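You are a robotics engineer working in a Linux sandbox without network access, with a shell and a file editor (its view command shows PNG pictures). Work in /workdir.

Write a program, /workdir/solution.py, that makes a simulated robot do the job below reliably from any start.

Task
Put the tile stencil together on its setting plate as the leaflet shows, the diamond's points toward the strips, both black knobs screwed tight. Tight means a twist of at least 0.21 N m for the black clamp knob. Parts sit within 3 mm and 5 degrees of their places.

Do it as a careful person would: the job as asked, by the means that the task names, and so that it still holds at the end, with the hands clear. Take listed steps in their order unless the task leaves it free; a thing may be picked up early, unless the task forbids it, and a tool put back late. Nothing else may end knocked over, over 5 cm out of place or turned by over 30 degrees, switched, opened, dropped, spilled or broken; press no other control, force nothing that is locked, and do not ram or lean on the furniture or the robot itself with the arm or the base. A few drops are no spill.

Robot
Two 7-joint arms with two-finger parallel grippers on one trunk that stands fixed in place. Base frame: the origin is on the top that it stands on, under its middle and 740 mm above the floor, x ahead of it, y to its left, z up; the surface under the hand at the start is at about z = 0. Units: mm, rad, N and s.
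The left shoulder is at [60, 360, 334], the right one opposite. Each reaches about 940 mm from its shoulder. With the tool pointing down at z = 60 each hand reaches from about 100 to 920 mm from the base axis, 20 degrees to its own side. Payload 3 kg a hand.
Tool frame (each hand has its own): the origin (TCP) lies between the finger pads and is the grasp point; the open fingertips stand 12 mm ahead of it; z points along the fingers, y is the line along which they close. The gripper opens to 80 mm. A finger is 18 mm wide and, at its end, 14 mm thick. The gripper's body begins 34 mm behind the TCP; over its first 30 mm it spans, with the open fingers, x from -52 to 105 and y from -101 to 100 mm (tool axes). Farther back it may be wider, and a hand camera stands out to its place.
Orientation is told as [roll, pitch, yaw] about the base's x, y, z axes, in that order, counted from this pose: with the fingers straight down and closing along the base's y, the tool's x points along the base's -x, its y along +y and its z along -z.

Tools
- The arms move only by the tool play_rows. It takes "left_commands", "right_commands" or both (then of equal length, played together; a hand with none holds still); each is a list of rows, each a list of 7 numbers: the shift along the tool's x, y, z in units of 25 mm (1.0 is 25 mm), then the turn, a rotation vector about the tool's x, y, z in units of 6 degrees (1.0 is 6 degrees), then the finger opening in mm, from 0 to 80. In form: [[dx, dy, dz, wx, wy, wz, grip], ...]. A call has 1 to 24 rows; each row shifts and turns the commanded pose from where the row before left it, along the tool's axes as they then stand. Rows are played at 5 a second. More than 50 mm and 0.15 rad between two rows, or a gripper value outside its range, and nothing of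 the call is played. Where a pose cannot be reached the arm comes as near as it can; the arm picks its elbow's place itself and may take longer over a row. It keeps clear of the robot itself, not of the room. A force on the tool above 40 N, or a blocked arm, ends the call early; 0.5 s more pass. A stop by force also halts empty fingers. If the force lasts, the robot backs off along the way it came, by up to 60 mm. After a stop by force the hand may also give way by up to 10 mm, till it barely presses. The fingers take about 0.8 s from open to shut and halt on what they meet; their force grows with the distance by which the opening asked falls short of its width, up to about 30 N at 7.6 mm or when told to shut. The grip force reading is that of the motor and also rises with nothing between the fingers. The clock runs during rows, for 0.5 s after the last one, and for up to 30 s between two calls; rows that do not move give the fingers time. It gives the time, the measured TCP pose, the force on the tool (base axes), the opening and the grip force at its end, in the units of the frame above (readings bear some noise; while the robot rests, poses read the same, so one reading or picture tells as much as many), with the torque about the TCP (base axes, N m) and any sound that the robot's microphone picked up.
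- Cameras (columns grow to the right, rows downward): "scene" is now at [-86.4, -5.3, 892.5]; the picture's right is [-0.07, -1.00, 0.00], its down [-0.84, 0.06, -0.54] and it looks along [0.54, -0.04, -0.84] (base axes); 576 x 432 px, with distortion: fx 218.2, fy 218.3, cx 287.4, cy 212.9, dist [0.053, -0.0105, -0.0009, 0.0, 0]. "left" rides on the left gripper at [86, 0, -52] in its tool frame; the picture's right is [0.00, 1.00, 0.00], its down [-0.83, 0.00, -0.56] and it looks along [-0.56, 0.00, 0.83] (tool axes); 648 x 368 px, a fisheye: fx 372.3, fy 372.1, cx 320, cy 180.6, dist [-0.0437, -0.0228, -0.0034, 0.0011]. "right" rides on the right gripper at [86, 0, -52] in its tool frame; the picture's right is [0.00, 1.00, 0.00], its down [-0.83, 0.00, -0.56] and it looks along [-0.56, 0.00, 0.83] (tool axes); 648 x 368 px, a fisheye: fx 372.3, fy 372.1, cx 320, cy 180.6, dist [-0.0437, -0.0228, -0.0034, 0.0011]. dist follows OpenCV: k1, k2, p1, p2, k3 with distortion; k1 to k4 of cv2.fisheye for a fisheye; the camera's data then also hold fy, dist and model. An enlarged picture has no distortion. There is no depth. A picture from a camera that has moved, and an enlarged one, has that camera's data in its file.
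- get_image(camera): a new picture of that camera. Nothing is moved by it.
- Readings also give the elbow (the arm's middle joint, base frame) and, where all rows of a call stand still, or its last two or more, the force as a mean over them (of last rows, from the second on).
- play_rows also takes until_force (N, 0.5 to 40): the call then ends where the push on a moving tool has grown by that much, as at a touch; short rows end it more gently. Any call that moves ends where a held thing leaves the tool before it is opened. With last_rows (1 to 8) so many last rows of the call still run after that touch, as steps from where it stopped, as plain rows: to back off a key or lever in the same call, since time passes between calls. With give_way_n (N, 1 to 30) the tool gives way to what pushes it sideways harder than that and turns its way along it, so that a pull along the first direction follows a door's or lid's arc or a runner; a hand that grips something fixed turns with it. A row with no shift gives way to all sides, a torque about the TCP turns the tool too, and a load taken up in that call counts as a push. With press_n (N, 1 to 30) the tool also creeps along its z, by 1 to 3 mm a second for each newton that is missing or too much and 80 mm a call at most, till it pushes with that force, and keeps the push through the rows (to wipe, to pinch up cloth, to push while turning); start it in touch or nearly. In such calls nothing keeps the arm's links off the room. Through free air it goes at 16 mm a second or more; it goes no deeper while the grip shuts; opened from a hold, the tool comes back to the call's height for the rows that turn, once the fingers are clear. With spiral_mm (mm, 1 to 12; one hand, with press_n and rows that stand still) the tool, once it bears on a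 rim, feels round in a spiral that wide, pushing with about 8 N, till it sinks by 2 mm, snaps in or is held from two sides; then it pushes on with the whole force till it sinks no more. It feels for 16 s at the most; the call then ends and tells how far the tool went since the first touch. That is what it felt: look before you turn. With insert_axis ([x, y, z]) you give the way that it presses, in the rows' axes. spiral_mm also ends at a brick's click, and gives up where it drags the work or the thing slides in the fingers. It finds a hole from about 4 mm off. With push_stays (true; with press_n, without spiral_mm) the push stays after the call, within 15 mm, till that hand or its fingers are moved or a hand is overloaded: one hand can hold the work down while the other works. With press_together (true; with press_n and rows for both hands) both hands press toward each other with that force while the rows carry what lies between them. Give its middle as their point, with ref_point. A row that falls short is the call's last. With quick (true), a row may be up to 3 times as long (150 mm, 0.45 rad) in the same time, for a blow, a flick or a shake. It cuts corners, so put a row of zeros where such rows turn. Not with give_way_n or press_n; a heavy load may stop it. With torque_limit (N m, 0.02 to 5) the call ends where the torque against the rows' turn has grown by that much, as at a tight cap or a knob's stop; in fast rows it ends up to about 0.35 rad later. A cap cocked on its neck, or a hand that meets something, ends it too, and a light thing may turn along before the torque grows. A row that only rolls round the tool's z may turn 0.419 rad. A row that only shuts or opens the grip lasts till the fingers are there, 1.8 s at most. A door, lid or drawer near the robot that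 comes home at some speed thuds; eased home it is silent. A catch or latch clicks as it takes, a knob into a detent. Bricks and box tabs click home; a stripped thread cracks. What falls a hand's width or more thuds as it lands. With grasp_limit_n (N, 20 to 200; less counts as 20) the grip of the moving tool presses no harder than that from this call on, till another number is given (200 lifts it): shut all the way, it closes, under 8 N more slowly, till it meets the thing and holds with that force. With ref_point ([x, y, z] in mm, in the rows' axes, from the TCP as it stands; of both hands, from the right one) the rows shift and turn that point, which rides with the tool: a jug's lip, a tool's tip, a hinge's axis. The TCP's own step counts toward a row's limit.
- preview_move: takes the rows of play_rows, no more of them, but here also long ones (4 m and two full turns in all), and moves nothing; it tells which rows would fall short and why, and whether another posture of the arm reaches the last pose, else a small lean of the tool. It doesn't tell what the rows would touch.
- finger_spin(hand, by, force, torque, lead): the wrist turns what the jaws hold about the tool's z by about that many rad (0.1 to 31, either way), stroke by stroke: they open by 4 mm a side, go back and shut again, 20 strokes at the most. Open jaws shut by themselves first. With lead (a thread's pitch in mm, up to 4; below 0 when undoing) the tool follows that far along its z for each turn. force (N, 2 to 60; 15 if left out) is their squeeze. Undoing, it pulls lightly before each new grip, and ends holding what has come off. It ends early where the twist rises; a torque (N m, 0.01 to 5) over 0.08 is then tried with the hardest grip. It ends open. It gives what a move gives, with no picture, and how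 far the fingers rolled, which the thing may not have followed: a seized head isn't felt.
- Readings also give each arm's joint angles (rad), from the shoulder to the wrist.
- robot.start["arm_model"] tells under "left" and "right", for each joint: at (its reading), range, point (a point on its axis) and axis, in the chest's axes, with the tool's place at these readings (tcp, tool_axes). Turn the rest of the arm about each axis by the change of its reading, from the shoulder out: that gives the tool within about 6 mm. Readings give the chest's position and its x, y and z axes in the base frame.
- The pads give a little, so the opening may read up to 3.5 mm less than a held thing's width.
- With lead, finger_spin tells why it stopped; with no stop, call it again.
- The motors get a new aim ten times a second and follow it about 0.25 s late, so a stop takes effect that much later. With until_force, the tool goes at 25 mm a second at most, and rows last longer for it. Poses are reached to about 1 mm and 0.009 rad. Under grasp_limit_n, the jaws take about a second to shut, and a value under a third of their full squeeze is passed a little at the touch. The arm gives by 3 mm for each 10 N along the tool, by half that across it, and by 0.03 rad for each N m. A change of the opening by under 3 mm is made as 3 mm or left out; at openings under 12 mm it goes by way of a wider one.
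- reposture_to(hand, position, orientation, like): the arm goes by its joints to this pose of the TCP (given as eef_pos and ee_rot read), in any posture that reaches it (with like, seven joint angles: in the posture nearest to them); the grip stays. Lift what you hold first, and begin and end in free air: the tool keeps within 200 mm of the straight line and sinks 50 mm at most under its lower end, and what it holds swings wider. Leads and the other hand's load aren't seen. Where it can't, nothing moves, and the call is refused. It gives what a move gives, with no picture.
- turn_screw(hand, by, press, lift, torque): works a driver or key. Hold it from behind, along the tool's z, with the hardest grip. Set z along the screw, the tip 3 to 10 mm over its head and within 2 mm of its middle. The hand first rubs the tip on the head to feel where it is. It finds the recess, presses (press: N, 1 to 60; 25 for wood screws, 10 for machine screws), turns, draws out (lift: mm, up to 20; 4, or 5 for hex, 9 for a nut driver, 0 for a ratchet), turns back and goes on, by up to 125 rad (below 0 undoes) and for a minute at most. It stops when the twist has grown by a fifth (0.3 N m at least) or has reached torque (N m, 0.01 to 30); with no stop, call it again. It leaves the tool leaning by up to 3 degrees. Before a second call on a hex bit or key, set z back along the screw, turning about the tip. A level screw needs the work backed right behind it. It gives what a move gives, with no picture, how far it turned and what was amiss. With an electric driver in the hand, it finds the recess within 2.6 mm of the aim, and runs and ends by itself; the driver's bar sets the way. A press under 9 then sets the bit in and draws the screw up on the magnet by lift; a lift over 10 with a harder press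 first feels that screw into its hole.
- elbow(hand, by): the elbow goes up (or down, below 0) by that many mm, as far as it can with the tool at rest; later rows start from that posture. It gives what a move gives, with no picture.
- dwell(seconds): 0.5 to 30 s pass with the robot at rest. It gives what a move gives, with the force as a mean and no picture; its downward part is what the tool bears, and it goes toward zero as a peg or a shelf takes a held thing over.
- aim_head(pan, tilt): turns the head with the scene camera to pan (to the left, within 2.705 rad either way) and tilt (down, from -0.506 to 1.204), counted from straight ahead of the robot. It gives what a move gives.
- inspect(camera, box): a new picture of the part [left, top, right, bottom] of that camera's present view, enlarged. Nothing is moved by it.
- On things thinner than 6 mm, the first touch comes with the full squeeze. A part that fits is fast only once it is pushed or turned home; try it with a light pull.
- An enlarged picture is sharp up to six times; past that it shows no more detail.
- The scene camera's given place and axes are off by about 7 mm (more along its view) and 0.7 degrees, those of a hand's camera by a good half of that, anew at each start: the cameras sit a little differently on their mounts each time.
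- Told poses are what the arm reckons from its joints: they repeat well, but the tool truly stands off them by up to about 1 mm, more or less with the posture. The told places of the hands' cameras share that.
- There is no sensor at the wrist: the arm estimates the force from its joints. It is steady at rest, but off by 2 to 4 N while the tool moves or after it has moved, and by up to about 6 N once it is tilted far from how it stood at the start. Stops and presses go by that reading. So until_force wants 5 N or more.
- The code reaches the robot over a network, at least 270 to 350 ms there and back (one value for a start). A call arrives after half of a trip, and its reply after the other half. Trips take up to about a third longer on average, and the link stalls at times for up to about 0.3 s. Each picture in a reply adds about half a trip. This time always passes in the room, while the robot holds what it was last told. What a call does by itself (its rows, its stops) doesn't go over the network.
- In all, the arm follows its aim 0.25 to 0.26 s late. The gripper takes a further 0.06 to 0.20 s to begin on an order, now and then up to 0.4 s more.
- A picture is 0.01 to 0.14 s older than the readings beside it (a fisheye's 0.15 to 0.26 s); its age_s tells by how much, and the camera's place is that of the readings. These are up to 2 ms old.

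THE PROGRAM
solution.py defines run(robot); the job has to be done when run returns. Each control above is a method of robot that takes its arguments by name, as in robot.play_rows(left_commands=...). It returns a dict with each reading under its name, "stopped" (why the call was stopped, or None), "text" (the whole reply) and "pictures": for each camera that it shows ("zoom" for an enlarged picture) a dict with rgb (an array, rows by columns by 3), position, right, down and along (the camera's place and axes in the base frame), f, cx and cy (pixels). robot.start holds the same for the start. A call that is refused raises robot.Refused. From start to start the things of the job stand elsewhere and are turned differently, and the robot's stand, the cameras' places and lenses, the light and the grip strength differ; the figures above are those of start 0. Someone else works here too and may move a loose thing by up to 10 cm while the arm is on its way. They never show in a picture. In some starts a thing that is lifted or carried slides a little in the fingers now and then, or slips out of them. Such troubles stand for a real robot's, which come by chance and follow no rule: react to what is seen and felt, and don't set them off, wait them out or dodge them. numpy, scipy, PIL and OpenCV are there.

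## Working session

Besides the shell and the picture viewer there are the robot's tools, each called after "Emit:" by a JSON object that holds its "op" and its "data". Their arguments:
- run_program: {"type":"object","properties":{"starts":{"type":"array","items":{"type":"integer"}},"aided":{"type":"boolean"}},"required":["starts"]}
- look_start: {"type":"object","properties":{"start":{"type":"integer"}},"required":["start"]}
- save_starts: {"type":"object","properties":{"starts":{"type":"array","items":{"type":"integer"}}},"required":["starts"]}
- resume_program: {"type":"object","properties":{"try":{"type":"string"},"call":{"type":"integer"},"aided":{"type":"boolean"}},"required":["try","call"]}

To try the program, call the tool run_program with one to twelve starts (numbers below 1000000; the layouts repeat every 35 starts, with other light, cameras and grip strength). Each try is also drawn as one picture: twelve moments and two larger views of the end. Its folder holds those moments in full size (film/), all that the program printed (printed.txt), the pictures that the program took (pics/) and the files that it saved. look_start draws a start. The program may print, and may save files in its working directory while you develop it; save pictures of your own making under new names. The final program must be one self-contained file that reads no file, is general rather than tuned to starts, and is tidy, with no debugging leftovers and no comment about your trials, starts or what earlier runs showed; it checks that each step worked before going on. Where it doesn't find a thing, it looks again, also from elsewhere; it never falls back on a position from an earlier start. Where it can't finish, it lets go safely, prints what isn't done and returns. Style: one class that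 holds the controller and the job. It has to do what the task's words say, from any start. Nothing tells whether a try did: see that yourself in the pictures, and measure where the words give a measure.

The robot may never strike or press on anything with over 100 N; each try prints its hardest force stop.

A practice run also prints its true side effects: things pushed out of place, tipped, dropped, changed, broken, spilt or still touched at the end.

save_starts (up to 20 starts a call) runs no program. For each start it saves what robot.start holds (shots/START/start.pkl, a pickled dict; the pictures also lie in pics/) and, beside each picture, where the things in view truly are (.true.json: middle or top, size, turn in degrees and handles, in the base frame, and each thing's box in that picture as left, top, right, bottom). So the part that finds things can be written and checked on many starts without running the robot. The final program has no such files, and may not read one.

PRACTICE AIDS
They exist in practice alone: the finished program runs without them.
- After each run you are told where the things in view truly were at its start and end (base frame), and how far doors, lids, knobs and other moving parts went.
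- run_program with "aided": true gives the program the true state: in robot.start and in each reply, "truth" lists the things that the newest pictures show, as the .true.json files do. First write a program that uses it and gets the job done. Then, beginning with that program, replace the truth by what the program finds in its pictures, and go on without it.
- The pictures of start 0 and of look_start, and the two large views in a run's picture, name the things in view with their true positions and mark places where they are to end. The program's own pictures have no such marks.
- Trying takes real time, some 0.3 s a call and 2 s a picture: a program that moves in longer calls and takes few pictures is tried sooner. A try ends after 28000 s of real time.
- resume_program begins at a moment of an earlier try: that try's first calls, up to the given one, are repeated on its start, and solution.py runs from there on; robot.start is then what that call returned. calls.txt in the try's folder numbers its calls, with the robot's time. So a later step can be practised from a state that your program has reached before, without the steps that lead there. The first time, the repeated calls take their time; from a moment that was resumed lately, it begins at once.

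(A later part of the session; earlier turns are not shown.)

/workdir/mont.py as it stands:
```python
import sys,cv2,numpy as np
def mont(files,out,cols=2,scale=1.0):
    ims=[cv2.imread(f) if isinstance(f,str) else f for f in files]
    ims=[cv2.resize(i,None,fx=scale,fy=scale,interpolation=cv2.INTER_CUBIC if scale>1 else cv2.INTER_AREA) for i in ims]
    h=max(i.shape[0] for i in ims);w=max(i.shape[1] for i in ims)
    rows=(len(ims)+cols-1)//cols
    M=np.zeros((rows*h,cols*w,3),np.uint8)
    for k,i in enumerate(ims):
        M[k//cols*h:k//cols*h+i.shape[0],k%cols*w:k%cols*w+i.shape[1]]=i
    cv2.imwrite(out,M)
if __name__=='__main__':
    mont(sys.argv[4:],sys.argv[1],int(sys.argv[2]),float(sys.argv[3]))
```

```bash
cd /workdir; cat > tab.py <<'EOF'
import json,sys,pickle
for s in map(int,sys.argv[1:]):
    t=json.load(open(f'shots/{s}/pics/000_scene.true.json'))['things']
    st=pickle.load(open(f'shots/{s}/start.pkl','rb'))
    print(s,'L',st['left_eef_pos'],st['left_ee_rot'],'R',st['right_eef_pos'],st['right_ee_rot'],'head',st['head pan, tilt'] if 'head pan, tilt' in st else None, st['chest position'])
    print('   ','; '.join(f"{x['name'].replace('stencil ','').replace('black clamp ','')} {[int(v) for v in x['centre']]} y{x['yaw']:.0f}"+(f" t{x['tilt']}" if x['tilt'] else '') for x in t))
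EOF
python3 tab.py $(seq 0 19); python3 mont.py v/a.png 3 1.0 shots/{1,2,3,4,5,6,7,8,9}/pics/000_scene.png
```

```text
0 L [475.3, 346.8, 296.4] [0.0, 0.0, 0.0] R [637.9, -175.1, 323.4] [0.0, 0.0, 0.0] head [-0.072, 1.005] [-0.1, 0.0, 333.9]
    setting plate [385, 156, 19] y-10; frame [460, -216, 30] y-12 t6; brass strip [248, 415, 23] y-90; copper strip [303, 415, 23] y-90; brass strip [413, 415, 23] y-90; copper strip [358, 415, 23] y-90; brass ring [239, -85, 23] y-23; brass ring [303, -92, 23] y-90; brass ring [249, -20, 23] y-94; brass ring [159, -33, 11] y54; copper diamond [165, -142, 17] y44 t17; handle [559, 431, 33] y18 t5; knob [184, -279, 11] y-112 t15; knob [242, -170, 22] y-172; leaflet [639, 156, 133] y-92; ware board [353, 150, 10] y-90
1 L [524.6, 419.8, 248.8] [0.0, 0.0, 0.0] R [602.0, -162.3, 284.0] [0.0, 0.0, 0.0] head [0.201, 1.054] [0.1, -0.1, 334.0]
    setting plate [353, 150, 19] y-90; frame [475, -187, 31] y156; brass strip [248, 415, 23] y-90; copper strip [303, 415, 23] y-90; brass strip [413, 415, 23] y-90; copper strip [358, 415, 23] y-90; brass ring [267, -26, 23] y-5; brass ring [303, -92, 23] y-90; brass ring [204, 3, 23] y77; brass ring [231, -92, 23] y-90; copper diamond [291, -157, 23] y-78; handle [478, 415, 37] y-90; knob [161, -200, 10] y-77; knob [191, -261, 22] y102; leaflet [636, 157, 133] y-91; ware board [353, 150, 10] y-90
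2 L [489.2, 332.7, 346.4] [0.002, 0.001, -0.002] R [584.3, -148.0, 289.1] [0.0, 0.0, 0.0] head [0.082, 1.119] [-0.2, -0.0, 333.7]
    setting plate [353, 100, 19] y-90; frame [437, -283, 31] y-88; brass strip [248, 365, 23] y-90; copper strip [303, 365, 23] y-90; brass strip [413, 365, 23] y-90; copper strip [358, 365, 23] y-90; brass ring [303, -70, 23] y-90; brass ring [164, -121, 11] y65; brass ring [131, -44, 11] y-59; brass ring [252, -165, 23] y77; copper diamond [265, -314, 23] y-3; handle [478, 365, 37] y-90; knob [309, -126, 22] y-178; knob [142, -212, 10] y20; leaflet [637, 116, 133] y-89; ware board [353, 100, 10] y-90
3 L [628.5, 299.3, 339.5] [0.0, 0.0, 0.002] R [528.8, -179.6, 306.0] [0.0, 0.0, 0.0] head [0.009, 1.119] [0.0, 0.0, 334.0]
    setting plate [353, 100, 19] y-90; frame [386, -319, 31] y97; brass strip [248, 365, 23] y-90; copper strip [303, 365, 23] y-90; brass strip [413, 365, 23] y-90; copper strip [358, 365, 23] y-90; brass ring [271, -49, 23] y-146; brass ring [303, -142, 23] y-90; brass ring [196, -41, 23] y173; brass ring [217, -149, 23] y-47; copper diamond [249, -243, 23] y122; handle [513, 441, 37] y-92; knob [141, -239, 10] y94 t180; knob [212, -304, 22] y-123; leaflet [643, 115, 133] y-89; ware board [353, 100, 10] y-90
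4 L [514.2, 432.6, 355.3] [0.0, 0.0, 0.0] R [562.2, -72.9, 355.8] [0.0, 0.0, 0.0] head [0.119, 1.093] [-0.1, 0.0, 334.0]
    setting plate [353, 150, 19] y-90; frame [434, -206, 31] y172; brass strip [248, 415, 23] y-90; copper strip [303, 415, 23] y-90; brass strip [413, 415, 23] y-90; copper strip [358, 415, 23] y-90; brass ring [299, 3, 23] y-113; brass ring [272, -96, 23] y50; brass ring [178, -14, 19] y-168 t27; brass ring [171, -99, 18] y-21 t20; copper diamond [176, -178, 18] y-86 t33; handle [559, 472, 25] y-107; knob [262, -193, 22] y-72; knob [158, -262, 10] y-134; leaflet [635, 150, 133] y-90
5 L [635.4, 194.1, 300.7] [0.0, 0.0, 0.002] R [526.9, -264.0, 326.9] [0.0, -0.002, 0.0] head [0.105, 1.121] [-0.1, 0.0, 333.9]
    setting plate [397, 19, 19] y11; frame [428, -215, 31] y-90; brass strip [248, 315, 23] y-90; copper strip [303, 315, 23] y-90; brass strip [413, 315, 23] y-90; copper strip [358, 315, 23] y-90; brass ring [232, -98, 23] y161; brass ring [227, -183, 23] y-65; brass ring [153, -197, 11] y-132; brass ring [143, -99, 11] y-153; copper diamond [295, -265, 23] y150; handle [475, 392, 37] y107; knob [171, -265, 10] y102; knob [218, -274, 22] y12; leaflet [635, 50, 133] y-90; ware board [353, 50, 10] y-90
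6 L [523.6, 403.8, 256.4] [0.0, 0.002, 0.0] R [592.0, -125.7, 287.6] [0.0, 0.0, -0.002] head [0.236, 1.093] [0.2, 0.0, 333.9]
    setting plate [355, 162, 19] y83; frame [412, -172, 31] y177; brass strip [248, 415, 23] y-90; copper strip [303, 415, 23] y-90; brass strip [413, 415, 23] y-90; copper strip [358, 415, 23] y-90; brass ring [303, -20, 23] y-90; brass ring [178, -7, 19] y90 t26; brass ring [145, -105, 11] y-84; brass ring [236, -75, 23] y23; copper diamond [211, -143, 23] y-81; handle [545, 427, 34] y-177 t6; knob [132, -168, 10] y117; knob [266, -177, 22] y119; leaflet [638, 150, 133] y-88; ware board [353, 150, 10] y-90
7 L [593.9, 147.7, 307.9] [0.0, 0.0, 0.002] R [520.4, -345.6, 318.6] [0.0, 0.0, -0.002] head [-0.01, 1.129] [0.1, -0.1, 334.0]
    setting plate [330, 61, 19] y11; frame [430, -194, 31] y-93; brass strip [248, 315, 23] y-90; copper strip [303, 315, 23] y-90; brass strip [413, 315, 23] y-90; copper strip [358, 315, 23] y-90; brass ring [293, -191, 23] y-8; brass ring [140, -87, 11] y-12; brass ring [166, -164, 11] y171; brass ring [231, -192, 23] y-90; copper diamond [293, -253, 23] y-89; handle [478, 315, 37] y-90; knob [208, -275, 22] y-48; knob [278, -309, 22] y5; leaflet [638, 32, 133] y-92; ware board [353, 50, 10] y-90
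8 L [453.2, 401.6, 326.6] [0.0, 0.002, 0.0] R [558.4, -42.5, 350.3] [0.0, 0.0, 0.0] head [0.218, 1.117] [-0.0, 0.2, 334.0]
    setting plate [353, 150, 19] y-90; frame [493, -158, 31] y-173; brass strip [248, 415, 23] y-90; copper strip [303, 415, 23] y-90; brass strip [413, 415, 23] y-90; copper strip [358, 415, 23] y-90; brass ring [132, -4, 11] y-102; brass ring [303, -92, 23] y-90; brass ring [284, -25, 23] y146; brass ring [178, -69, 19] y-6 t27; copper diamond [241, -163, 23] y-168; handle [480, 491, 37] y81; knob [171, -218, 10] y33; knob [266, -250, 22] y-128; leaflet [639, 162, 133] y-88; ware board [353, 150, 10] y-90
9 L [485.1, 362.1, 354.9] [0.0, 0.0, 0.0] R [541.3, -76.7, 293.4] [0.0, 0.0, 0.0] head [0.232, 1.098] [0.0, 0.1, 334.1]
    setting plate [406, 183, 19] y97; frame [464, -194, 31] y98; brass strip [248, 415, 23] y-90; copper strip [303, 415, 23] y-90; brass strip [413, 415, 23] y-90; copper strip [358, 415, 23] y-90; brass ring [282, 22, 23] y-72; brass ring [150, -112, 11] y108; brass ring [138, 16, 11] y89; brass ring [283, -86, 23] y-26; copper diamond [309, -231, 23] y27; handle [531, 465, 35] y-56 t9; knob [160, -174, 10] y-56; knob [162, -273, 10] y28; leaflet [640, 145, 133] y-90; ware board [353, 150, 10] y-90
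10 L [527.0, 417.0, 312.3] [-0.004, 0.0, 0.005] R [616.4, -82.1, 269.3] [0.0, 0.0, 0.0] head [0.271, 1.107] [-0.1, -0.1, 333.9]
    setting plate [375, 128, 19] y105; frame [428, -115, 31] y-90; brass strip [248, 415, 23] y-90; copper strip [303, 415, 23] y-90; brass strip [413, 415, 23] y-90; copper strip [358, 415, 23] y-90; brass ring [217, -93, 23] y-107; brass ring [303, -92, 23] y-90; brass ring [210, 21, 23] y92; brass ring [146, -2, 11] y74; copper diamond [189, -221, 23] y-39; handle [485, 499, 37] y-75; knob [254, -232, 22] y-107; knob [200, -161, 22] y-35; leaflet [638, 80, 133] y-90; ware board [353, 150, 10] y-90
11 L [475.1, 359.4, 327.0] [0.0, 0.0, 0.0] R [635.2, -144.7, 337.4] [0.0, 0.0, 0.0] head [0.222, 1.131] [0.1, 0.1, 334.1]
    setting plate [353, 150, 19] y-90; frame [467, -199, 31] y-111; brass strip [248, 415, 23] y-90; copper strip [303, 415, 23] y-90; brass strip [413, 415, 23] y-90; copper strip [358, 415, 23] y-90; brass ring [303, -20, 23] y-90; brass ring [305, -119, 23] y82; brass ring [166, 4, 17] y83 t17; brass ring [230, -116, 23] y-52; copper diamond [177, -205, 19] y-154 t26; handle [478, 415, 37] y-90; knob [266, -254, 22] y-83; knob [156, -260, 10] y176; leaflet [639, 164, 133] y-92; ware board [353, 150, 10] y-90
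12 L [516.8, 298.0, 277.0] [0.002, 0.006, 0.0] R [528.0, -129.7, 260.9] [-0.002, -0.003, 0.002] head [0.021, 1.094] [-0.2, -0.0, 334.0]
    setting plate [373, 121, 19] y141; frame [368, -304, 31] y88; brass strip [248, 365, 23] y-90; copper strip [303, 365, 23] y-90; brass strip [413, 365, 23] y-90; copper strip [358, 365, 23] y-90; brass ring [151, -90, 11] y-178; brass ring [303, -142, 23] y-90; brass ring [254, -83, 23] y-5; brass ring [231, -142, 23] y-90; copper diamond [159, -194, 11] y-133; handle [538, 422, 34] y119 t9; knob [194, -249, 22] y169; knob [203, -304, 22] y-162; leaflet [635, 100, 133] y-90; ware board [353, 100, 10] y-90
13 L [574.0, 201.0, 341.3] [0.0, 0.0, 0.0] R [420.3, -319.8, 295.3] [0.0, -0.002, 0.0] head [0.052, 1.073] [-0.0, -0.1, 334.0]
    setting plate [399, 46, 19] y-4; frame [428, -215, 31] y-90; brass strip [248, 315, 23] y-90; copper strip [303, 315, 23] y-90; brass strip [413, 315, 23] y-90; copper strip [358, 315, 23] y-90; brass ring [154, -156, 11] y-142; brass ring [303, -192, 23] y-90; brass ring [298, -121, 23] y48; brass ring [245, -217, 23] y-92; copper diamond [307, -276, 23] y-22; handle [544, 347, 35] y10 t6; knob [207, -308, 22] y-104; knob [207, -381, 11] y138 t13; leaflet [635, 50, 133] y-90; ware board [353, 50, 10] y-90
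14 L [516.2, 339.0, 268.3] [0.0, 0.0, -0.002] R [556.0, -62.9, 264.7] [0.0, 0.0, 0.0] head [0.129, 1.131] [-0.0, 0.1, 334.0]
    setting plate [353, 150, 19] y-90; frame [428, -115, 31] y-90; brass strip [248, 415, 23] y-90; copper strip [303, 415, 23] y-90; brass strip [413, 415, 23] y-90; copper strip [358, 415, 23] y-90; brass ring [149, -36, 11] y96; brass ring [303, -92, 23] y-90; brass ring [251, -21, 23] y167; brass ring [231, -92, 23] y-90; copper diamond [143, -203, 11] y84; handle [456, 393, 37] y-91; knob [178, -139, 11] y-90 t14; knob [260, -268, 22] y127; leaflet [633, 125, 133] y-90; ware board [353, 150, 10] y-90
15 L [547.8, 378.7, 257.5] [0.0, 0.0, 0.0] R [536.9, -90.1, 326.3] [0.0, 0.0, 0.0] head [0.206, 1.073] [0.1, 0.1, 333.9]
    setting plate [353, 150, 19] y-90; frame [428, -115, 31] y-90; brass strip [248, 415, 23] y-90; copper strip [303, 415, 23] y-90; brass strip [413, 415, 23] y-90; copper strip [358, 415, 23] y-90; brass ring [244, -14, 23] y105; brass ring [165, 27, 11] y66; brass ring [162, -39, 11] y93; brass ring [173, -115, 18] y-57 t22; copper diamond [304, -262, 23] y-169; handle [538, 487, 35] y-33 t7; knob [192, -251, 22] y-95; knob [157, -193, 10] y-118; leaflet [639, 160, 133] y-90; ware board [353, 150, 10] y-90
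16 L [463.7, 385.8, 316.1] [0.0, 0.0, 0.0] R [597.5, -88.7, 272.0] [0.0, -0.002, 0.0] head [0.272, 1.121] [0.1, 0.2, 333.9]
    setting plate [404, 168, 19] y-176; frame [442, -96, 31] y-86; brass strip [248, 415, 23] y-90; copper strip [303, 415, 23] y-90; brass strip [413, 415, 23] y-90; copper strip [358, 415, 23] y-90; brass ring [132, -1, 11] y175; brass ring [259, -101, 23] y103; brass ring [208, -7, 23] y-117; brass ring [158, -83, 11] y12; copper diamond [292, -193, 23] y-87; handle [478, 415, 37] y-90; knob [192, -257, 22] y-60; knob [164, -197, 10] y179; leaflet [635, 150, 133] y-90; ware board [353, 150, 10] y-90
17 L [576.7, 202.8, 310.3] [0.0, -0.002, 0.002] R [487.1, -232.2, 259.7] [0.0, 0.003, 0.002] head [0.019, 1.082] [-0.1, -0.1, 333.9]
    setting plate [354, 122, 19] y180; frame [428, -215, 31] y-90; brass strip [248, 315, 23] y-90; copper strip [303, 315, 23] y-90; brass strip [413, 315, 23] y-90; copper strip [358, 315, 23] y-90; brass ring [154, -146, 11] y-75; brass ring [303, -192, 23] y-90; brass ring [231, -120, 23] y-90; brass ring [231, -192, 23] y-90; copper diamond [174, -333, 17] y94 t30; handle [485, 340, 37] y103; knob [143, -254, 10] y-169; knob [244, -248, 22] y-165; leaflet [635, 50, 133] y-90; ware board [353, 50, 10] y-90
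18 L [503.5, 110.5, 354.7] [0.0, 0.0, 0.002] R [531.0, -363.3, 351.3] [0.0, 0.0, 0.003] head [0.026, 1.084] [0.3, -0.0, 334.0]
    setting plate [353, 81, 19] y-27; frame [446, -335, 31] y98; brass strip [248, 315, 23] y-90; copper strip [303, 315, 23] y-90; brass strip [413, 315, 23] y-90; copper strip [358, 315, 23] y-90; brass ring [254, -130, 23] y-174; brass ring [142, -83, 11] y161; brass ring [165, -163, 11] y-123; brass ring [303, -201, 23] y-92; copper diamond [174, -274, 18] y-43 t22; handle [546, 375, 34] y-171 t6; knob [306, -368, 22] y42; knob [226, -340, 22] y-40; leaflet [635, 50, 133] y-90; ware board [353, 50, 10] y-90
19 L [432.2, 292.3, 328.1] [0.0, -0.002, 0.0] R [621.2, -150.7, 319.7] [0.0, 0.0, 0.0] head [0.239, 1.091] [-0.1, -0.1, 334.1]
    setting plate [379, 158, 19] y-15; frame [444, -178, 31] y-178; brass strip [248, 415, 23] y-90; copper strip [303, 415, 23] y-90; brass strip [413, 415, 23] y-90; copper strip [358, 415, 23] y-90; brass ring [303, -20, 23] y-90; brass ring [303, -92, 23] y-90; brass ring [202, 33, 23] y-81; brass ring [166, -53, 17] y48 t18; copper diamond [160, -129, 11] y121; handle [548, 460, 33] y51 t7; knob [234, -238, 22] y78; knob [159, -255, 10] y-153; leaflet [638, 145, 133] y-89; ware board [353, 150, 10] y-90
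```

View /workdir/v/a.png

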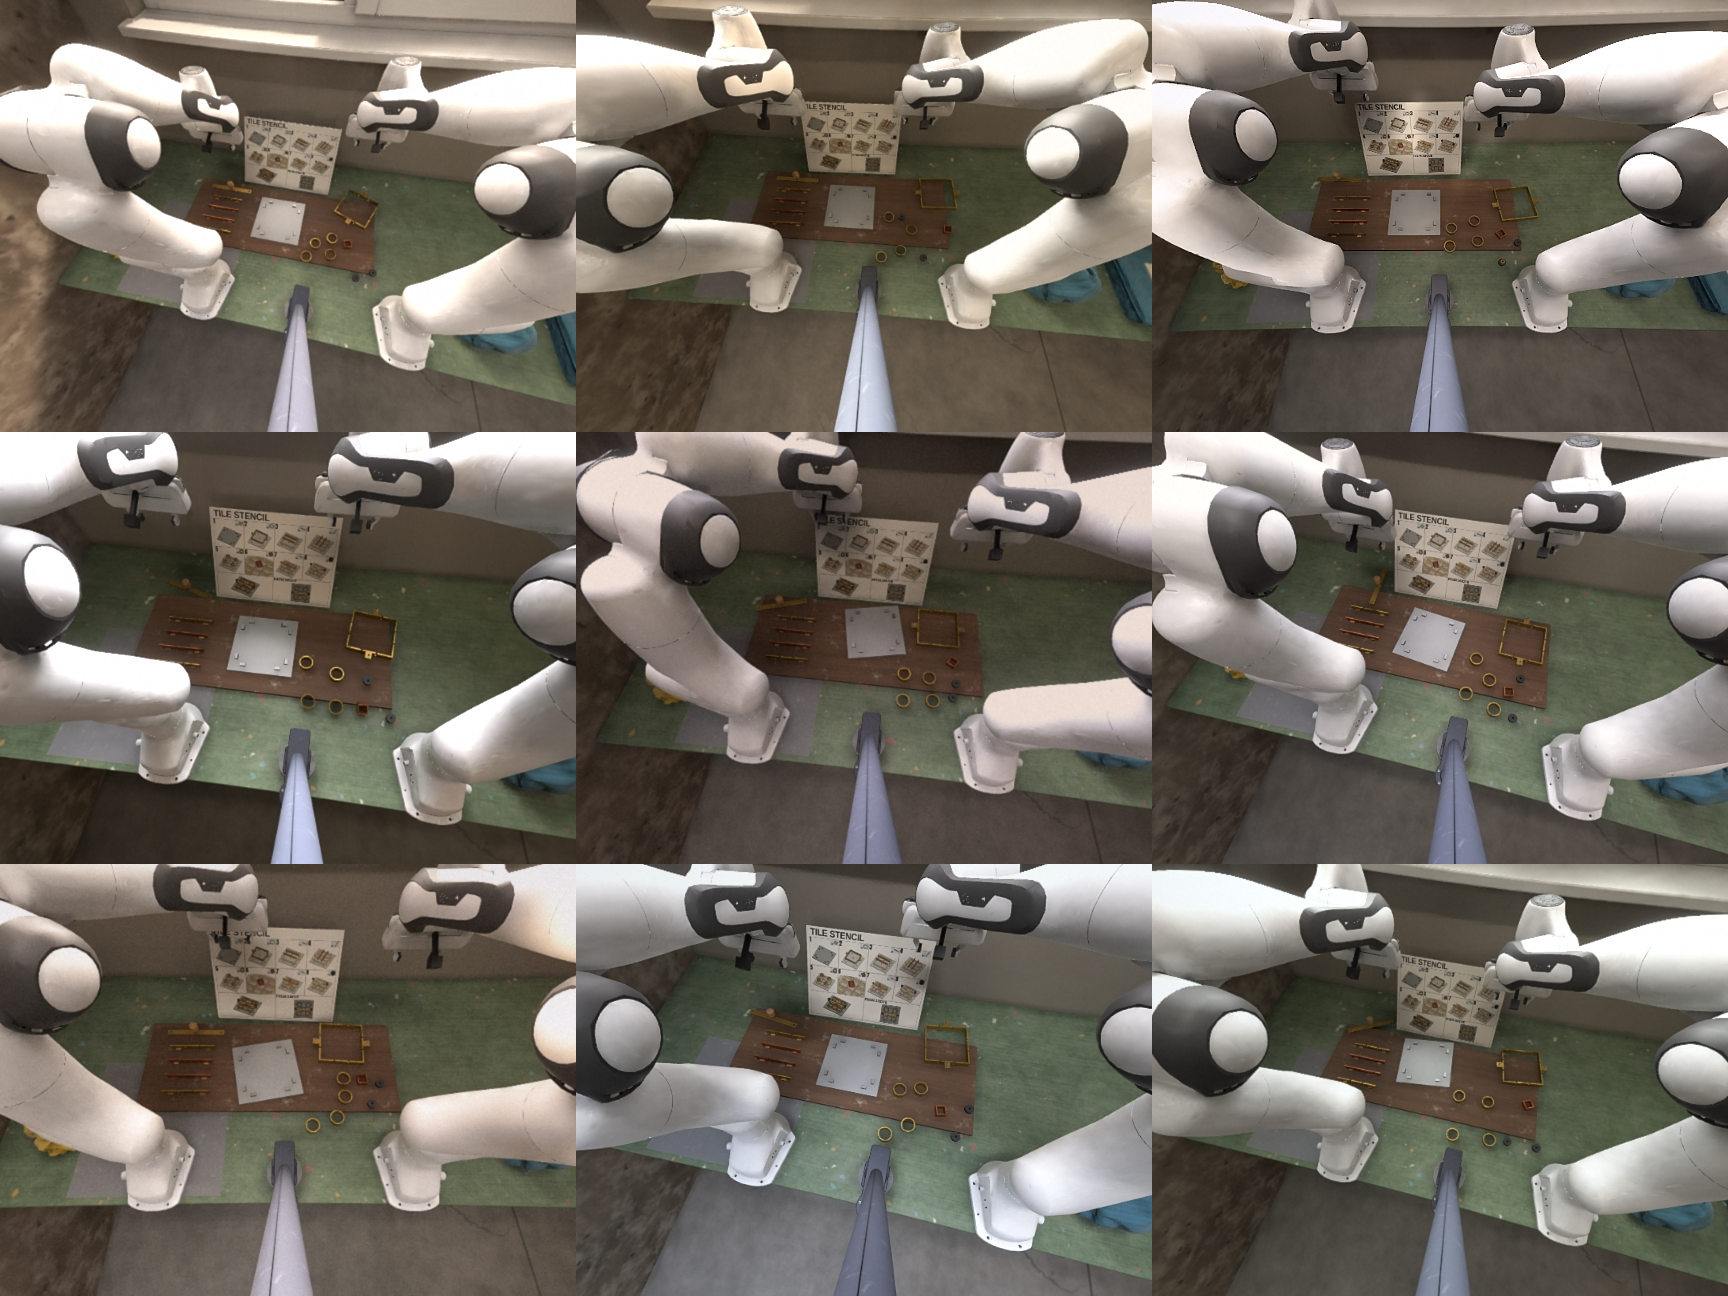

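```bash
cd /workdir; python3 tab.py 20 21 22 23 24; python3 - <<'EOF'
import pickle,pprint,numpy as np
s=pickle.load(open('shots/0/start.pkl','rb'))
print(s.keys())
pprint.pprint(s['arm_model'],width=200,compact=True)
for i in range(25):
    s=pickle.load(open(f'shots/{i}/start.pkl','rb'))
    p=s['pictures']
    print(i,p['scene']['position'],p['scene']['f'],p['scene']['dist'],p['left']['f'],p['left']['cx'],p['left']['cy'],p['left']['dist'],p['left']['rgb'].shape,p['right']['f'], s['arm_model']['left']['joints'][0]['point'] if 'joints' in s['arm_model']['left'] else '')
EOF
```

```text
20 L [453.8, 328.1, 306.8] [0.002, -0.002, -0.002] R [466.7, -133.3, 258.4] [0.0, 0.0, 0.0] head [0.183, 1.134] [-0.1, -0.1, 334.0]
    setting plate [353, 150, 19] y-90; frame [428, -115, 31] y-90; brass strip [248, 415, 23] y-90; copper strip [303, 415, 23] y-90; brass strip [413, 415, 23] y-90; copper strip [358, 415, 23] y-90; brass ring [303, -20, 23] y-90; brass ring [131, -28, 11] y32; brass ring [155, -116, 11] y-153; brass ring [231, -92, 23] y-90; copper diamond [318, -78, 23] y140; handle [478, 415, 37] y-90; knob [192, -234, 22] y126; knob [274, -189, 22] y158; leaflet [633, 180, 133] y-90; ware board [353, 150, 10] y-90
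21 L [605.5, 237.7, 352.6] [-0.002, -0.002, 0.002] R [477.7, -249.4, 348.9] [0.0, -0.002, 0.0] head [0.021, 1.079] [0.0, 0.0, 333.9]
    setting plate [353, 50, 19] y-90; frame [428, -215, 31] y-90; brass strip [248, 315, 23] y-90; copper strip [303, 315, 23] y-90; brass strip [413, 315, 23] y-90; copper strip [358, 315, 23] y-90; brass ring [303, -120, 23] y-90; brass ring [303, -192, 23] y-90; brass ring [231, -120, 23] y-90; brass ring [166, -118, 11] y-124; copper diamond [285, -307, 23] y-6; handle [548, 330, 34] y-170 t5; knob [169, -241, 10] y30; knob [221, -229, 22] y143; leaflet [637, 23, 133] y-89
22 L [501.9, 425.9, 345.1] [0.0, 0.0, 0.002] R [470.7, -115.6, 356.7] [0.0, 0.0, -0.001] head [0.173, 1.072] [-0.1, 0.0, 334.0]
    setting plate [355, 192, 19] y-168; frame [460, -212, 31] y153; brass strip [248, 415, 23] y-90; copper strip [303, 415, 23] y-90; brass strip [413, 415, 23] y-90; copper strip [358, 415, 23] y-90; brass ring [271, -26, 23] y169; brass ring [303, -92, 23] y-90; brass ring [179, 29, 20] y-100 t30; brass ring [169, -80, 17] y-1 t18; copper diamond [302, -163, 23] y69; handle [525, 436, 36] y-150 t7; knob [236, -266, 22] y-34; knob [208, -180, 22] y42; leaflet [635, 150, 133] y-90
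23 L [486.2, 277.3, 282.6] [0.0, 0.0, 0.0] R [554.9, -96.7, 318.6] [0.0, 0.0, 0.0] head [0.204, 1.112] [-0.1, 0.0, 334.2]
    setting plate [337, 161, 19] y71; frame [464, -185, 31] y-93; brass strip [248, 415, 23] y-90; copper strip [303, 415, 23] y-90; brass strip [413, 415, 23] y-90; copper strip [358, 415, 23] y-90; brass ring [303, -20, 23] y-90; brass ring [303, -92, 23] y-90; brass ring [158, -40, 11] y33; brass ring [169, -113, 17] y-17 t19; copper diamond [303, -165, 23] y-62; handle [476, 480, 37] y-111; knob [245, -281, 13] y97 t58; knob [221, -217, 22] y80; leaflet [647, 166, 133] y-90; ware board [353, 150, 10] y-90
24 L [591.5, 298.1, 273.1] [0.0, 0.001, 0.0] R [607.8, -182.2, 311.3] [0.002, 0.0, 0.001] head [0.108, 1.093] [0.1, -0.1, 334.2]
    setting plate [383, 128, 19] y-2; frame [459, -180, 31] y179; brass strip [248, 415, 23] y-90; copper strip [303, 415, 23] y-90; brass strip [413, 415, 23] y-90; copper strip [358, 415, 23] y-90; brass ring [303, -20, 23] y-90; brass ring [135, -80, 11] y-125; brass ring [208, -16, 23] y165; brass ring [298, -101, 23] y141; copper diamond [137, -185, 11] y-62; handle [478, 415, 37] y-90; knob [168, -236, 13] y-99 t90; knob [310, -258, 22] y102; leaflet [637, 166, 133] y-90; ware board [353, 150, 10] y-90
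dict_keys(['stopped', 'text', 'clock', 'left_eef_pos', 'left_ee_rot', 'left_ft_force', 'left_moment', 'left_opening', 'left_grasp_force', 'left_joint angles', 'left_elbow', 'right_eef_pos', 'right_ee_rot', 'right_ft_force', 'right_moment', 'right_opening', 'right_grasp_force', 'right_joint angles', 'right_elbow', 'chest position', 'chest axes', 'head pan, tilt', 'pictures', 'arm_model'])
{'left': {'at': [0.00244, -0.35675, 0.02862, 2.54609, 0.01222, 0.95295, 0.02234],
          'axis': [[0.0, 0.0, -1.0], [0.0025, 1.0, 0.0], [0.3493, -0.0009, -0.937], [0.0293, 0.9995, 0.01], [-0.8145, 0.0181, 0.5799], [0.0222, 0.9998, 0.0], [0.0008, 0.0, 1.0]],
          'point': [[60.0, 360.0, 0.0], [60.0, 360.0, 0.0], [-50.4, 360.3, 296.1], [26.9, 357.7, 324.9], [387.5, 348.7, 169.5], [387.5, 348.7, 169.5], [475.4, 346.8, 62.4]],
          'range': [[-2.86234, 2.86234], [-1.72788, 1.72788], [-2.86234, 2.86234], [0.10472, 3.03687], [-2.86234, 2.86234], [-0.57596, 3.12414], [-3.64774, 2.07694]],
          'slides': [False, False, False, False, False, False, False],
          'tcp': [475.3, 346.8, -37.6],
          'tool_axes': [[-1.0, -0.0002, 0.0008], [-0.0002, 1.0, 0.0], [-0.0008, 0.0, -1.0]]},
 'right': {'at': [0.21188, 0.18466, 0.10437, 1.85371, -0.02129, 1.10462, 0.32411],
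           'axis': [[0.0, 0.0, 1.0], [-0.2103, 0.9776, 0.0], [0.1794, 0.0386, 0.983], [-0.3092, 0.9508, 0.0191], [0.8467, 0.2844, -0.4498], [-0.3184, 0.948, 0.0], [-0.0004, -0.0001, -1.0]],
           'point': [[60.0, -360.0, 0.0], [60.0, -360.0, 0.0], [116.7, -347.8, 310.7], [193.8, -322.4, 295.6], [554.6, -203.1, 196.6], [554.6, -203.1, 196.6], [638.0, -175.1, 89.5]],
           'range': [[-2.86234, 2.86234], [-1.72788, 1.72788], [-2.86234, 2.86234], [0.10472, 3.03687], [-2.86234, 2.86234], [-0.57596, 3.12414], [-3.64774, 2.07694]],
           'slides': [False, False, False, False, False, False, False],
           'tcp': [637.9, -175.1, -10.5],
           'tool_axes': [[-1.0, 0.0002, 0.0004], [0.0002, 1.0, -0.0001], [-0.0004, -0.0001, -1.0]]}}
0 [-86.4  -5.3 892.5] 218.2 [ 0.053  -0.0105 -0.0009  0.      0.    ] 372.3 320.0 180.6 [-0.0437 -0.0228 -0.0034  0.0011] (368, 648, 3) 372.3 
1 [-91.2  14.  889. ] 216.5 [ 0.053  -0.0105 -0.0009  0.      0.    ] 372.3 320.0 180.6 [-0.0437 -0.0228 -0.0034  0.0011] (368, 648, 3) 372.3 
2 [-94.9   5.4 884.6] 216.9 [ 0.053  -0.0105 -0.0009  0.      0.    ] 372.3 320.0 180.6 [-0.0437 -0.0228 -0.0034  0.0011] (368, 648, 3) 372.3 
3 [-9.460e+01  6.000e-01  8.847e+02] 235.3 [ 0.053  -0.0105 -0.0009  0.      0.    ] 372.3 320.0 180.6 [-0.0437 -0.0228 -0.0034  0.0011] (368, 648, 3) 372.3 
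4 [-93.1   8.  886.4] 293.8 [ 0.053  -0.0105 -0.0009  0.      0.    ] 372.3 320.0 180.6 [-0.0437 -0.0228 -0.0034  0.0011] (368, 648, 3) 372.3 
5 [-95.2   6.7 884.4] 267.9 [ 0.053  -0.0105 -0.0009  0.      0.    ] 372.3 320.0 180.6 [-0.0437 -0.0228 -0.0034  0.0011] (368, 648, 3) 372.3 
6 [-94.6  15.7 886.3] 268.8 [ 0.053  -0.0105 -0.0009  0.      0.    ] 372.3 320.0 180.6 [-0.0437 -0.0228 -0.0034  0.0011] (368, 648, 3) 372.3 
7 [-9.550e+01 -8.000e-01  8.839e+02] 287.9 [ 0.053  -0.0105 -0.0009  0.      0.    ] 372.3 320.0 180.6 [-0.0437 -0.0228 -0.0034  0.0011] (368, 648, 3) 372.3 
8 [-96.1  14.1 884.7] 279.0 [ 0.053  -0.0105 -0.0009  0.      0.    ] 372.3 320.0 180.6 [-0.0437 -0.0228 -0.0034  0.0011] (368, 648, 3) 372.3 
9 [-94.7  15.4 886. ] 247.4 [ 0.053  -0.0105 -0.0009  0.      0.    ] 372.3 320.0 180.6 [-0.0437 -0.0228 -0.0034  0.0011] (368, 648, 3) 372.3 
10 [-96.1  17.6 885.4] 269.6 [ 0.053  -0.0105 -0.0009  0.      0.    ] 372.3 320.0 180.6 [-0.0437 -0.0228 -0.0034  0.0011] (368, 648, 3) 372.3 
11 [-97.1  14.2 883.8] 263.8 [ 0.053  -0.0105 -0.0009  0.      0.    ] 372.3 320.0 180.6 [-0.0437 -0.0228 -0.0034  0.0011] (368, 648, 3) 372.3 
12 [-92.8   1.4 886.2] 285.3 [ 0.053  -0.0105 -0.0009  0.      0.    ] 372.3 320.0 180.6 [-0.0437 -0.0228 -0.0034  0.0011] (368, 648, 3) 372.3 
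13 [-91.3   3.5 887.6] 221.2 [ 0.053  -0.0105 -0.0009  0.      0.    ] 372.3 320.0 180.6 [-0.0437 -0.0228 -0.0034  0.0011] (368, 648, 3) 372.3 
14 [-96.2   8.3 883.8] 249.7 [ 0.053  -0.0105 -0.0009  0.      0.    ] 372.3 320.0 180.6 [-0.0437 -0.0228 -0.0034  0.0011] (368, 648, 3) 372.3 
15 [-92.7  14.1 887.7] 292.6 [ 0.053  -0.0105 -0.0009  0.      0.    ] 372.3 320.0 180.6 [-0.0437 -0.0228 -0.0034  0.0011] (368, 648, 3) 372.3 
16 [-97.1  17.5 884.4] 289.8 [ 0.053  -0.0105 -0.0009  0.      0.    ] 372.3 320.0 180.6 [-0.0437 -0.0228 -0.0034  0.0011] (368, 648, 3) 372.3 
17 [-91.9   1.3 887. ] 267.2 [ 0.053  -0.0105 -0.0009  0.      0.    ] 372.3 320.0 180.6 [-0.0437 -0.0228 -0.0034  0.0011] (368, 648, 3) 372.3 
18 [-92.    1.8 887. ] 292.3 [ 0.053  -0.0105 -0.0009  0.      0.    ] 372.3 320.0 180.6 [-0.0437 -0.0228 -0.0034  0.0011] (368, 648, 3) 372.3 
19 [-94.5  16.1 886.5] 251.3 [ 0.053  -0.0105 -0.0009  0.      0.    ] 372.3 320.0 180.6 [-0.0437 -0.0228 -0.0034  0.0011] (368, 648, 3) 372.3 
20 [-96.9  11.7 883.7] 231.7 [ 0.053  -0.0105 -0.0009  0.      0.    ] 372.3 320.0 180.6 [-0.0437 -0.0228 -0.0034  0.0011] (368, 648, 3) 372.3 
21 [-91.6   1.4 887.3] 282.0 [ 0.053  -0.0105 -0.0009  0.      0.    ] 372.3 320.0 180.6 [-0.0437 -0.0228 -0.0034  0.0011] (368, 648, 3) 372.3 
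22 [-92.2  11.9 887.7] 258.4 [ 0.053  -0.0105 -0.0009  0.      0.    ] 372.3 320.0 180.6 [-0.0437 -0.0228 -0.0034  0.0011] (368, 648, 3) 372.3 
23 [-95.4  13.4 885.1] 260.2 [ 0.053  -0.0105 -0.0009  0.      0.    ] 372.3 320.0 180.6 [-0.0437 -0.0228 -0.0034  0.0011] (368, 648, 3) 372.3 
24 [-93.1   7.3 886.4] 285.0 [ 0.053  -0.0105 -0.0009  0.      0.    ] 372.3 320.0 180.6 [-0.0437 -0.0228 -0.0034  0.0011] (368, 648, 3) 372.3 
```

```bash
cd /workdir; cat > lib0.py <<'EOF'
import numpy as np, pickle, cv2, time
from scipy.spatial.transform import Rotation as Rot
R0=np.diag([-1.,1,-1])
def pose(p,rpy=(0,0,0)):
    T=np.eye(4);T[:3,:3]=Rot.from_euler('xyz',rpy).as_matrix()@R0;T[:3,3]=p;return T
class B:
    def __init__(s,robot):
        s.r=robot;s.last=robot.start;s.grip={'left':80,'right':80};s.shots=[]
    def T(s,h): return pose(s.last[h+'_eef_pos'],s.last[h+'_ee_rot'])
    def rows(s,A,Bt,g,step=45,ang=.14):
        rv=Rot.from_matrix(A[:3,:3].T@Bt[:3,:3]).as_rotvec();d=Bt[:3,3]-A[:3,3]
        n=int(max(1,np.ceil(np.linalg.norm(d)/step),np.ceil(np.linalg.norm(rv)/ang)))
        out=[]
        for i in range(n):
            R=A[:3,:3]@Rot.from_rotvec(rv*i/n).as_matrix()
            out.append([*(R.T@d/n/25),*(rv/n/np.radians(6)),g])
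        return [[float(x) for x in r] for r in out]
    def move(s,h,T,g=None,step=45,hold=1,**kw):
        if g is not None: s.grip[h]=g
        rows=s.rows(s.T(h),T,s.grip[h],step)+[[0,0,0,0,0,0,s.grip[h]]]*hold
        for i in range(0,len(rows),24):
            s.last=s.r.play_rows(**{h+'_commands':rows[i:i+24]},**kw)
            if s.last['stopped']: break
        E=np.linalg.inv(T)@s.T(h)
        print(h,'t',s.last['clock'],'err',(s.T(h)[:3,3]-T[:3,3]).round(2),Rot.from_matrix(E[:3,:3]).as_rotvec().round(4),'F',s.last[h+'_ft_force'],'open',s.last[h+'_opening'],s.last[h+'_grasp_force'],s.last['stopped'])
        return s.last
    def pic(s,h,box=None):
        r=s.r.get_image(camera=h) if box is None else s.r.inspect(camera=h,box=box)
        p=list(r['pictures'].values())[0]
        s.shots.append(dict(p,cam=h,tool=s.T(h) if h!='scene' else None,truth=r.get('truth'),q=s.last.get(h+'_joint angles')))
        return p
    def save(s): pickle.dump(s.shots,open('shots.pkl','wb'))
EOF
cat > solution.py <<'EOF'
import sys,os
print(os.getcwd(), sys.path)
sys.path.insert(0,'/workdir')
from lib0 import *
def run(robot):
    b=B(robot)
    r=b.move('left',pose([353,150,200]))
    print(r['text'],r.keys(),r['pictures'].keys() if 'pictures' in r else None)
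    b.pic('left')
    b.move('left',pose([353,150,200]))
    b.move('left',pose([353,150,200]))
    r=robot.play_rows(left_commands=[[0,0,0,0,0,0,80]]*2);print(r['left_eef_pos'],r['left_ee_rot'])
    for i in range(3):
        r=robot.play_rows(left_commands=[[0.01,0,0,0,0,0,80]]);print(r['left_eef_pos'],r['left_ee_rot'])
    b.last=r
    b.move('left',pose([330,415,130]))
    b.pic('left'); b.pic('left',[200,60,440,200])
    b.move('left',pose([330,415,130]),g=0,hold=5)
    b.pic('left')
    b.pic('scene',[140,150,260,250])
    b.move('right',pose([428,-187,200]))
    b.pic('right')
    r=robot.preview_move(right_commands=b.rows(b.T('right'),pose([150,-250,30]),80));print(r)
    r=robot.preview_move(right_commands=b.rows(b.T('right'),pose([200,-380,30]),80));print(r)
    b.save()
EOF
```

```text
(no output)
```

Emit:
{"op": "run_program", "data": {"starts": [1]}}

```text
start 1: the program ran to its end; ended at 20 s after 18 calls; force stops 0; side effects: none; picture: runs/004_start1/film.png
truly, at the start (base frame, mm): setting plate middle [353.0, 150.0, 19.0], turned -90.0 degrees; stencil frame middle [475.0, -187.0, 31.0], turned 156.0 degrees; brass strip middle [248.0, 415.0, 23.0], turned -90.0 degrees; copper strip middle [303.0, 415.0, 23.0], turned -90.0 degrees; brass strip middle [413.0, 415.0, 23.0], turned -90.0 degrees; copper strip middle [358.0, 415.0, 23.0], turned -90.0 degrees; brass ring middle [267.0, -26.0, 23.0], turned -5.0 degrees; brass ring middle [303.0, -92.0, 23.0], turned -90.0 degrees; brass ring middle [204.0, 3.0, 23.0], turned 77.0 degrees; brass ring middle [231.0, -92.0, 23.0], turned -90.0 degrees; copper diamond middle [291.0, -157.0, 23.0], turned -78.0 degrees; stencil handle middle [478.0, 415.0, 37.0],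 turned -90.0 degrees; black clamp knob middle [161.0, -200.0, 10.0], turned -77.0 degrees; black clamp knob middle [191.0, -261.0, 22.0], turned 102.0 degrees; stencil leaflet middle [636.0, 157.0, 133.0], turned -91.0 degrees; stencil ware board middle [353.0, 150.0, 10.0], turned -90.0 degrees
truly, at the end (base frame, mm): setting plate middle [353.0, 150.0, 19.0], turned -90.0 degrees; stencil frame middle [475.0, -187.0, 31.0], turned 156.0 degrees; brass strip middle [248.0, 415.0, 23.0], turned -90.0 degrees; copper strip middle [303.0, 415.0, 23.0], turned -90.0 degrees; brass strip middle [413.0, 415.0, 23.0], turned -90.0 degrees; copper strip middle [358.0, 415.0, 23.0], turned -90.0 degrees; brass ring middle [267.0, -26.0, 23.0], turned -5.0 degrees; brass ring middle [303.0, -92.0, 23.0], turned -90.0 degrees; brass ring middle [204.0, 3.0, 23.0], turned 77.0 degrees; brass ring middle [231.0, -92.0, 23.0], turned -90.0 degrees; copper diamond middle [291.0, -157.0, 23.0], turned -78.0 degrees; stencil handle middle [478.0, 415.0, 37.0], turned -90.0 degrees; black clamp knob middle [161.0, -200.0, 10.0], turned -77.0 degrees; black clamp knob middle [191.0, -261.0, 22.0], turned 102.0 degrees; stencil ware board middle [353.0, 150.0, 10.0], turned -90.0 degrees; stencil leaflet middle [636.0, 157.0, 133.0], turned -91.0 degrees
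.0]
left_ft_force: [2.0, 3.0, 1.2]
left_moment: [-0.32, 0.26, 0.07]
left_opening: 80.0
left_grasp_force: 0.1
left_joint angles: [0.223, -0.377, 0.443, 2.819, 0.251, 0.681, 0.442]
left_elbow: [6.1, 336.2, 655.0]
right_eef_pos: [602.0, -162.4, 283.9]
right_ee_rot: [0.0, 0.0, 0.0]
right_ft_force: [-0.3, 0.0, 0.0]
right_moment: [0.03, -0.05, 0.01]
right_opening: 80.0
right_grasp_force: 0.0
right_joint angles: [0.255, 0.134, 0.098, 2.026, -0.016, 0.981, 0.361]
right_elbow: [178.0, -320.9, 636.2]
left joints allow a turn about the tool's z of: [5.061, -2.269]
chest position: [0.1, -0.1, 334.0]
chest axes: [[1.0, 0.0, 0.0], [0.0, 1.0, 0.0], [0.0, 0.0, 1.0]]
head pan, tilt: [0.201, 1.054] dict_keys(['stopped', 'text', 'clock', 'left_eef_pos', 'left_ee_rot', 'left_ft_force', 'left_moment', 'left_opening', 'left_grasp_force', 'left_joint angles', 'left_elbow', 'right_eef_pos', 'right_ee_rot', 'right_ft_force', 'right_moment', 'right_opening', 'right_grasp_force', 'right_joint angles', 'right_elbow', "left joints allow a turn about the tool's z of", 'chest position', 'chest axes', 'head pan, tilt', 'pictures']) dict_keys([])
left t 4.2 err [0.4 0.6 0.2] [0. 0. 0.] F [1.4, 1.9, 1.2] open 80.0 0.0 None
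left t 5.5 err [ 0.6 -0.4 -1. ] [0. 0. 0.] F [1.6, 1.5, 2.4] open 80.0 0.1 None
[353.6, 149.6, 198.9] [0.0, 0.0, 0.0]
[352.4, 149.3, 199.0] [0.0, 0.0, 0.0]
[352.5, 149.3, 199.1] [0.0, 0.0, 0.0]
[352.5, 149.3, 199.1] [0.0, 0.0, 0.0]
left t 12.4 err [ 0.3  0.  -0.4] [0.001 0.    0.   ] F [2.2, -0.5, -0.2] open 80.0 0.1 None
left t 15.4 err [ 0.3 -0.2 -0.3] [0. 0. 0.] F [2.1, -0.9, -0.2] open 0.0 31.7 None
right t 18.3 err [ 0.1 -0.3  0.2] [ 0.    -0.002  0.   ] F [-0.9, -1.5, 0.1] open 80.0 0.0 None
{'stopped': None, 'text': 'right hand would fall short: row 5, 6, 7, 8 (row 5: joint 4 at its end (1 is at the shoulder); short by 29.0 mm and 0.0 rad; no clear posture reaches the last pose from here)', 'right hand would fall short': 'row 5, 6, 7, 8 (row 5: joint 4 at its end (1 is at the shoulder); short by 29.0 mm and 0.0 rad; no clear posture reaches the last pose from here)', 'pictures': {}}
{'stopped': None, 'text': "right hand would fall short: row 5, 6, 7, 8 (row 5: the arm would meet the robot's body; short by 35.0 mm and 0.0 rad; no clear posture reaches the last pose from here)", 'right hand would fall short': "row 5, 6, 7, 8 (row 5: the arm would meet the robot's body; short by 35.0 mm and 0.0 rad; no clear posture reaches the last pose from here)", 'pictures': {}}
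```

```bash
cd /workdir; ls runs/002*/ runs/002*/pics; cat runs/002*/printed.txt runs/002*/calls.txt | cut -c1-900
```

```text
ls: cannot access 'runs/002*/': No such file or directory
ls: cannot access 'runs/002*/pics': No such file or directory
cat: 'runs/002*/printed.txt': No such file or directory
cat: 'runs/002*/calls.txt': No such file or directory
```

```bash
cd /workdir; ls runs runs/004*/ runs/004*/pics; head -12 runs/004*/printed.txt | cut -c1-400; cat runs/004*/calls.txt | cut -c1-200; python3 mont.py v/a.png 2 1.3 $(ls runs/004*/pics/*.png | grep -v 000_)
```

```text
runs:
001_start0
004_start1

runs/004_start1/:
calls.txt
film
film.png
pics
printed.txt
shots.pkl
solution.py

runs/004_start1/pics:
000_left.json
000_left.png
000_right.json
000_right.png
000_scene.json
000_scene.png
002_left.json
002_left.png
012_left.json
012_left.png
013_zoom.json
013_zoom.png
015_left.json
015_left.png
016_zoom.json
016_zoom.png
019_right.json
019_right.png
left t 2.5 err [-1.   0.2  0.1] [-0.002  0.     0.   ] F [2.0, 3.0, 1.2] open 80.0 0.1 None
clock: 2.5
left_eef_pos: [352.0, 150.2, 200.1]
left_ee_rot: [0.002, 0.0, 0.0]
left_ft_force: [2.0, 3.0, 1.2]
left_moment: [-0.32, 0.26, 0.07]
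left_opening: 80.0
left_grasp_force: 0.1
left_joint angles: [0.223, -0.377, 0.443, 2.819, 0.251, 0.681, 0.442]
left_elbow: [6.1, 336.2, 655.0]
right_eef_pos: [602.0, -162.4, 283.9]
1 2.5 s play_rows
2 2.9 s get_image
3 4.2 s play_rows
4 5.5 s play_rows
5 6.7 s play_rows
6 7.7 s play_rows
7 8.8 s play_rows
8 9.8 s play_rows
9 12.4 s play_rows
10 12.7 s get_image
11 13.2 s inspect
12 15.4 s play_rows
13 15.7 s get_image
14 16.1 s inspect
15 18.3 s play_rows
16 18.6 s get_image
17 19.1 s preview_move
18 19.4 s preview_move
```

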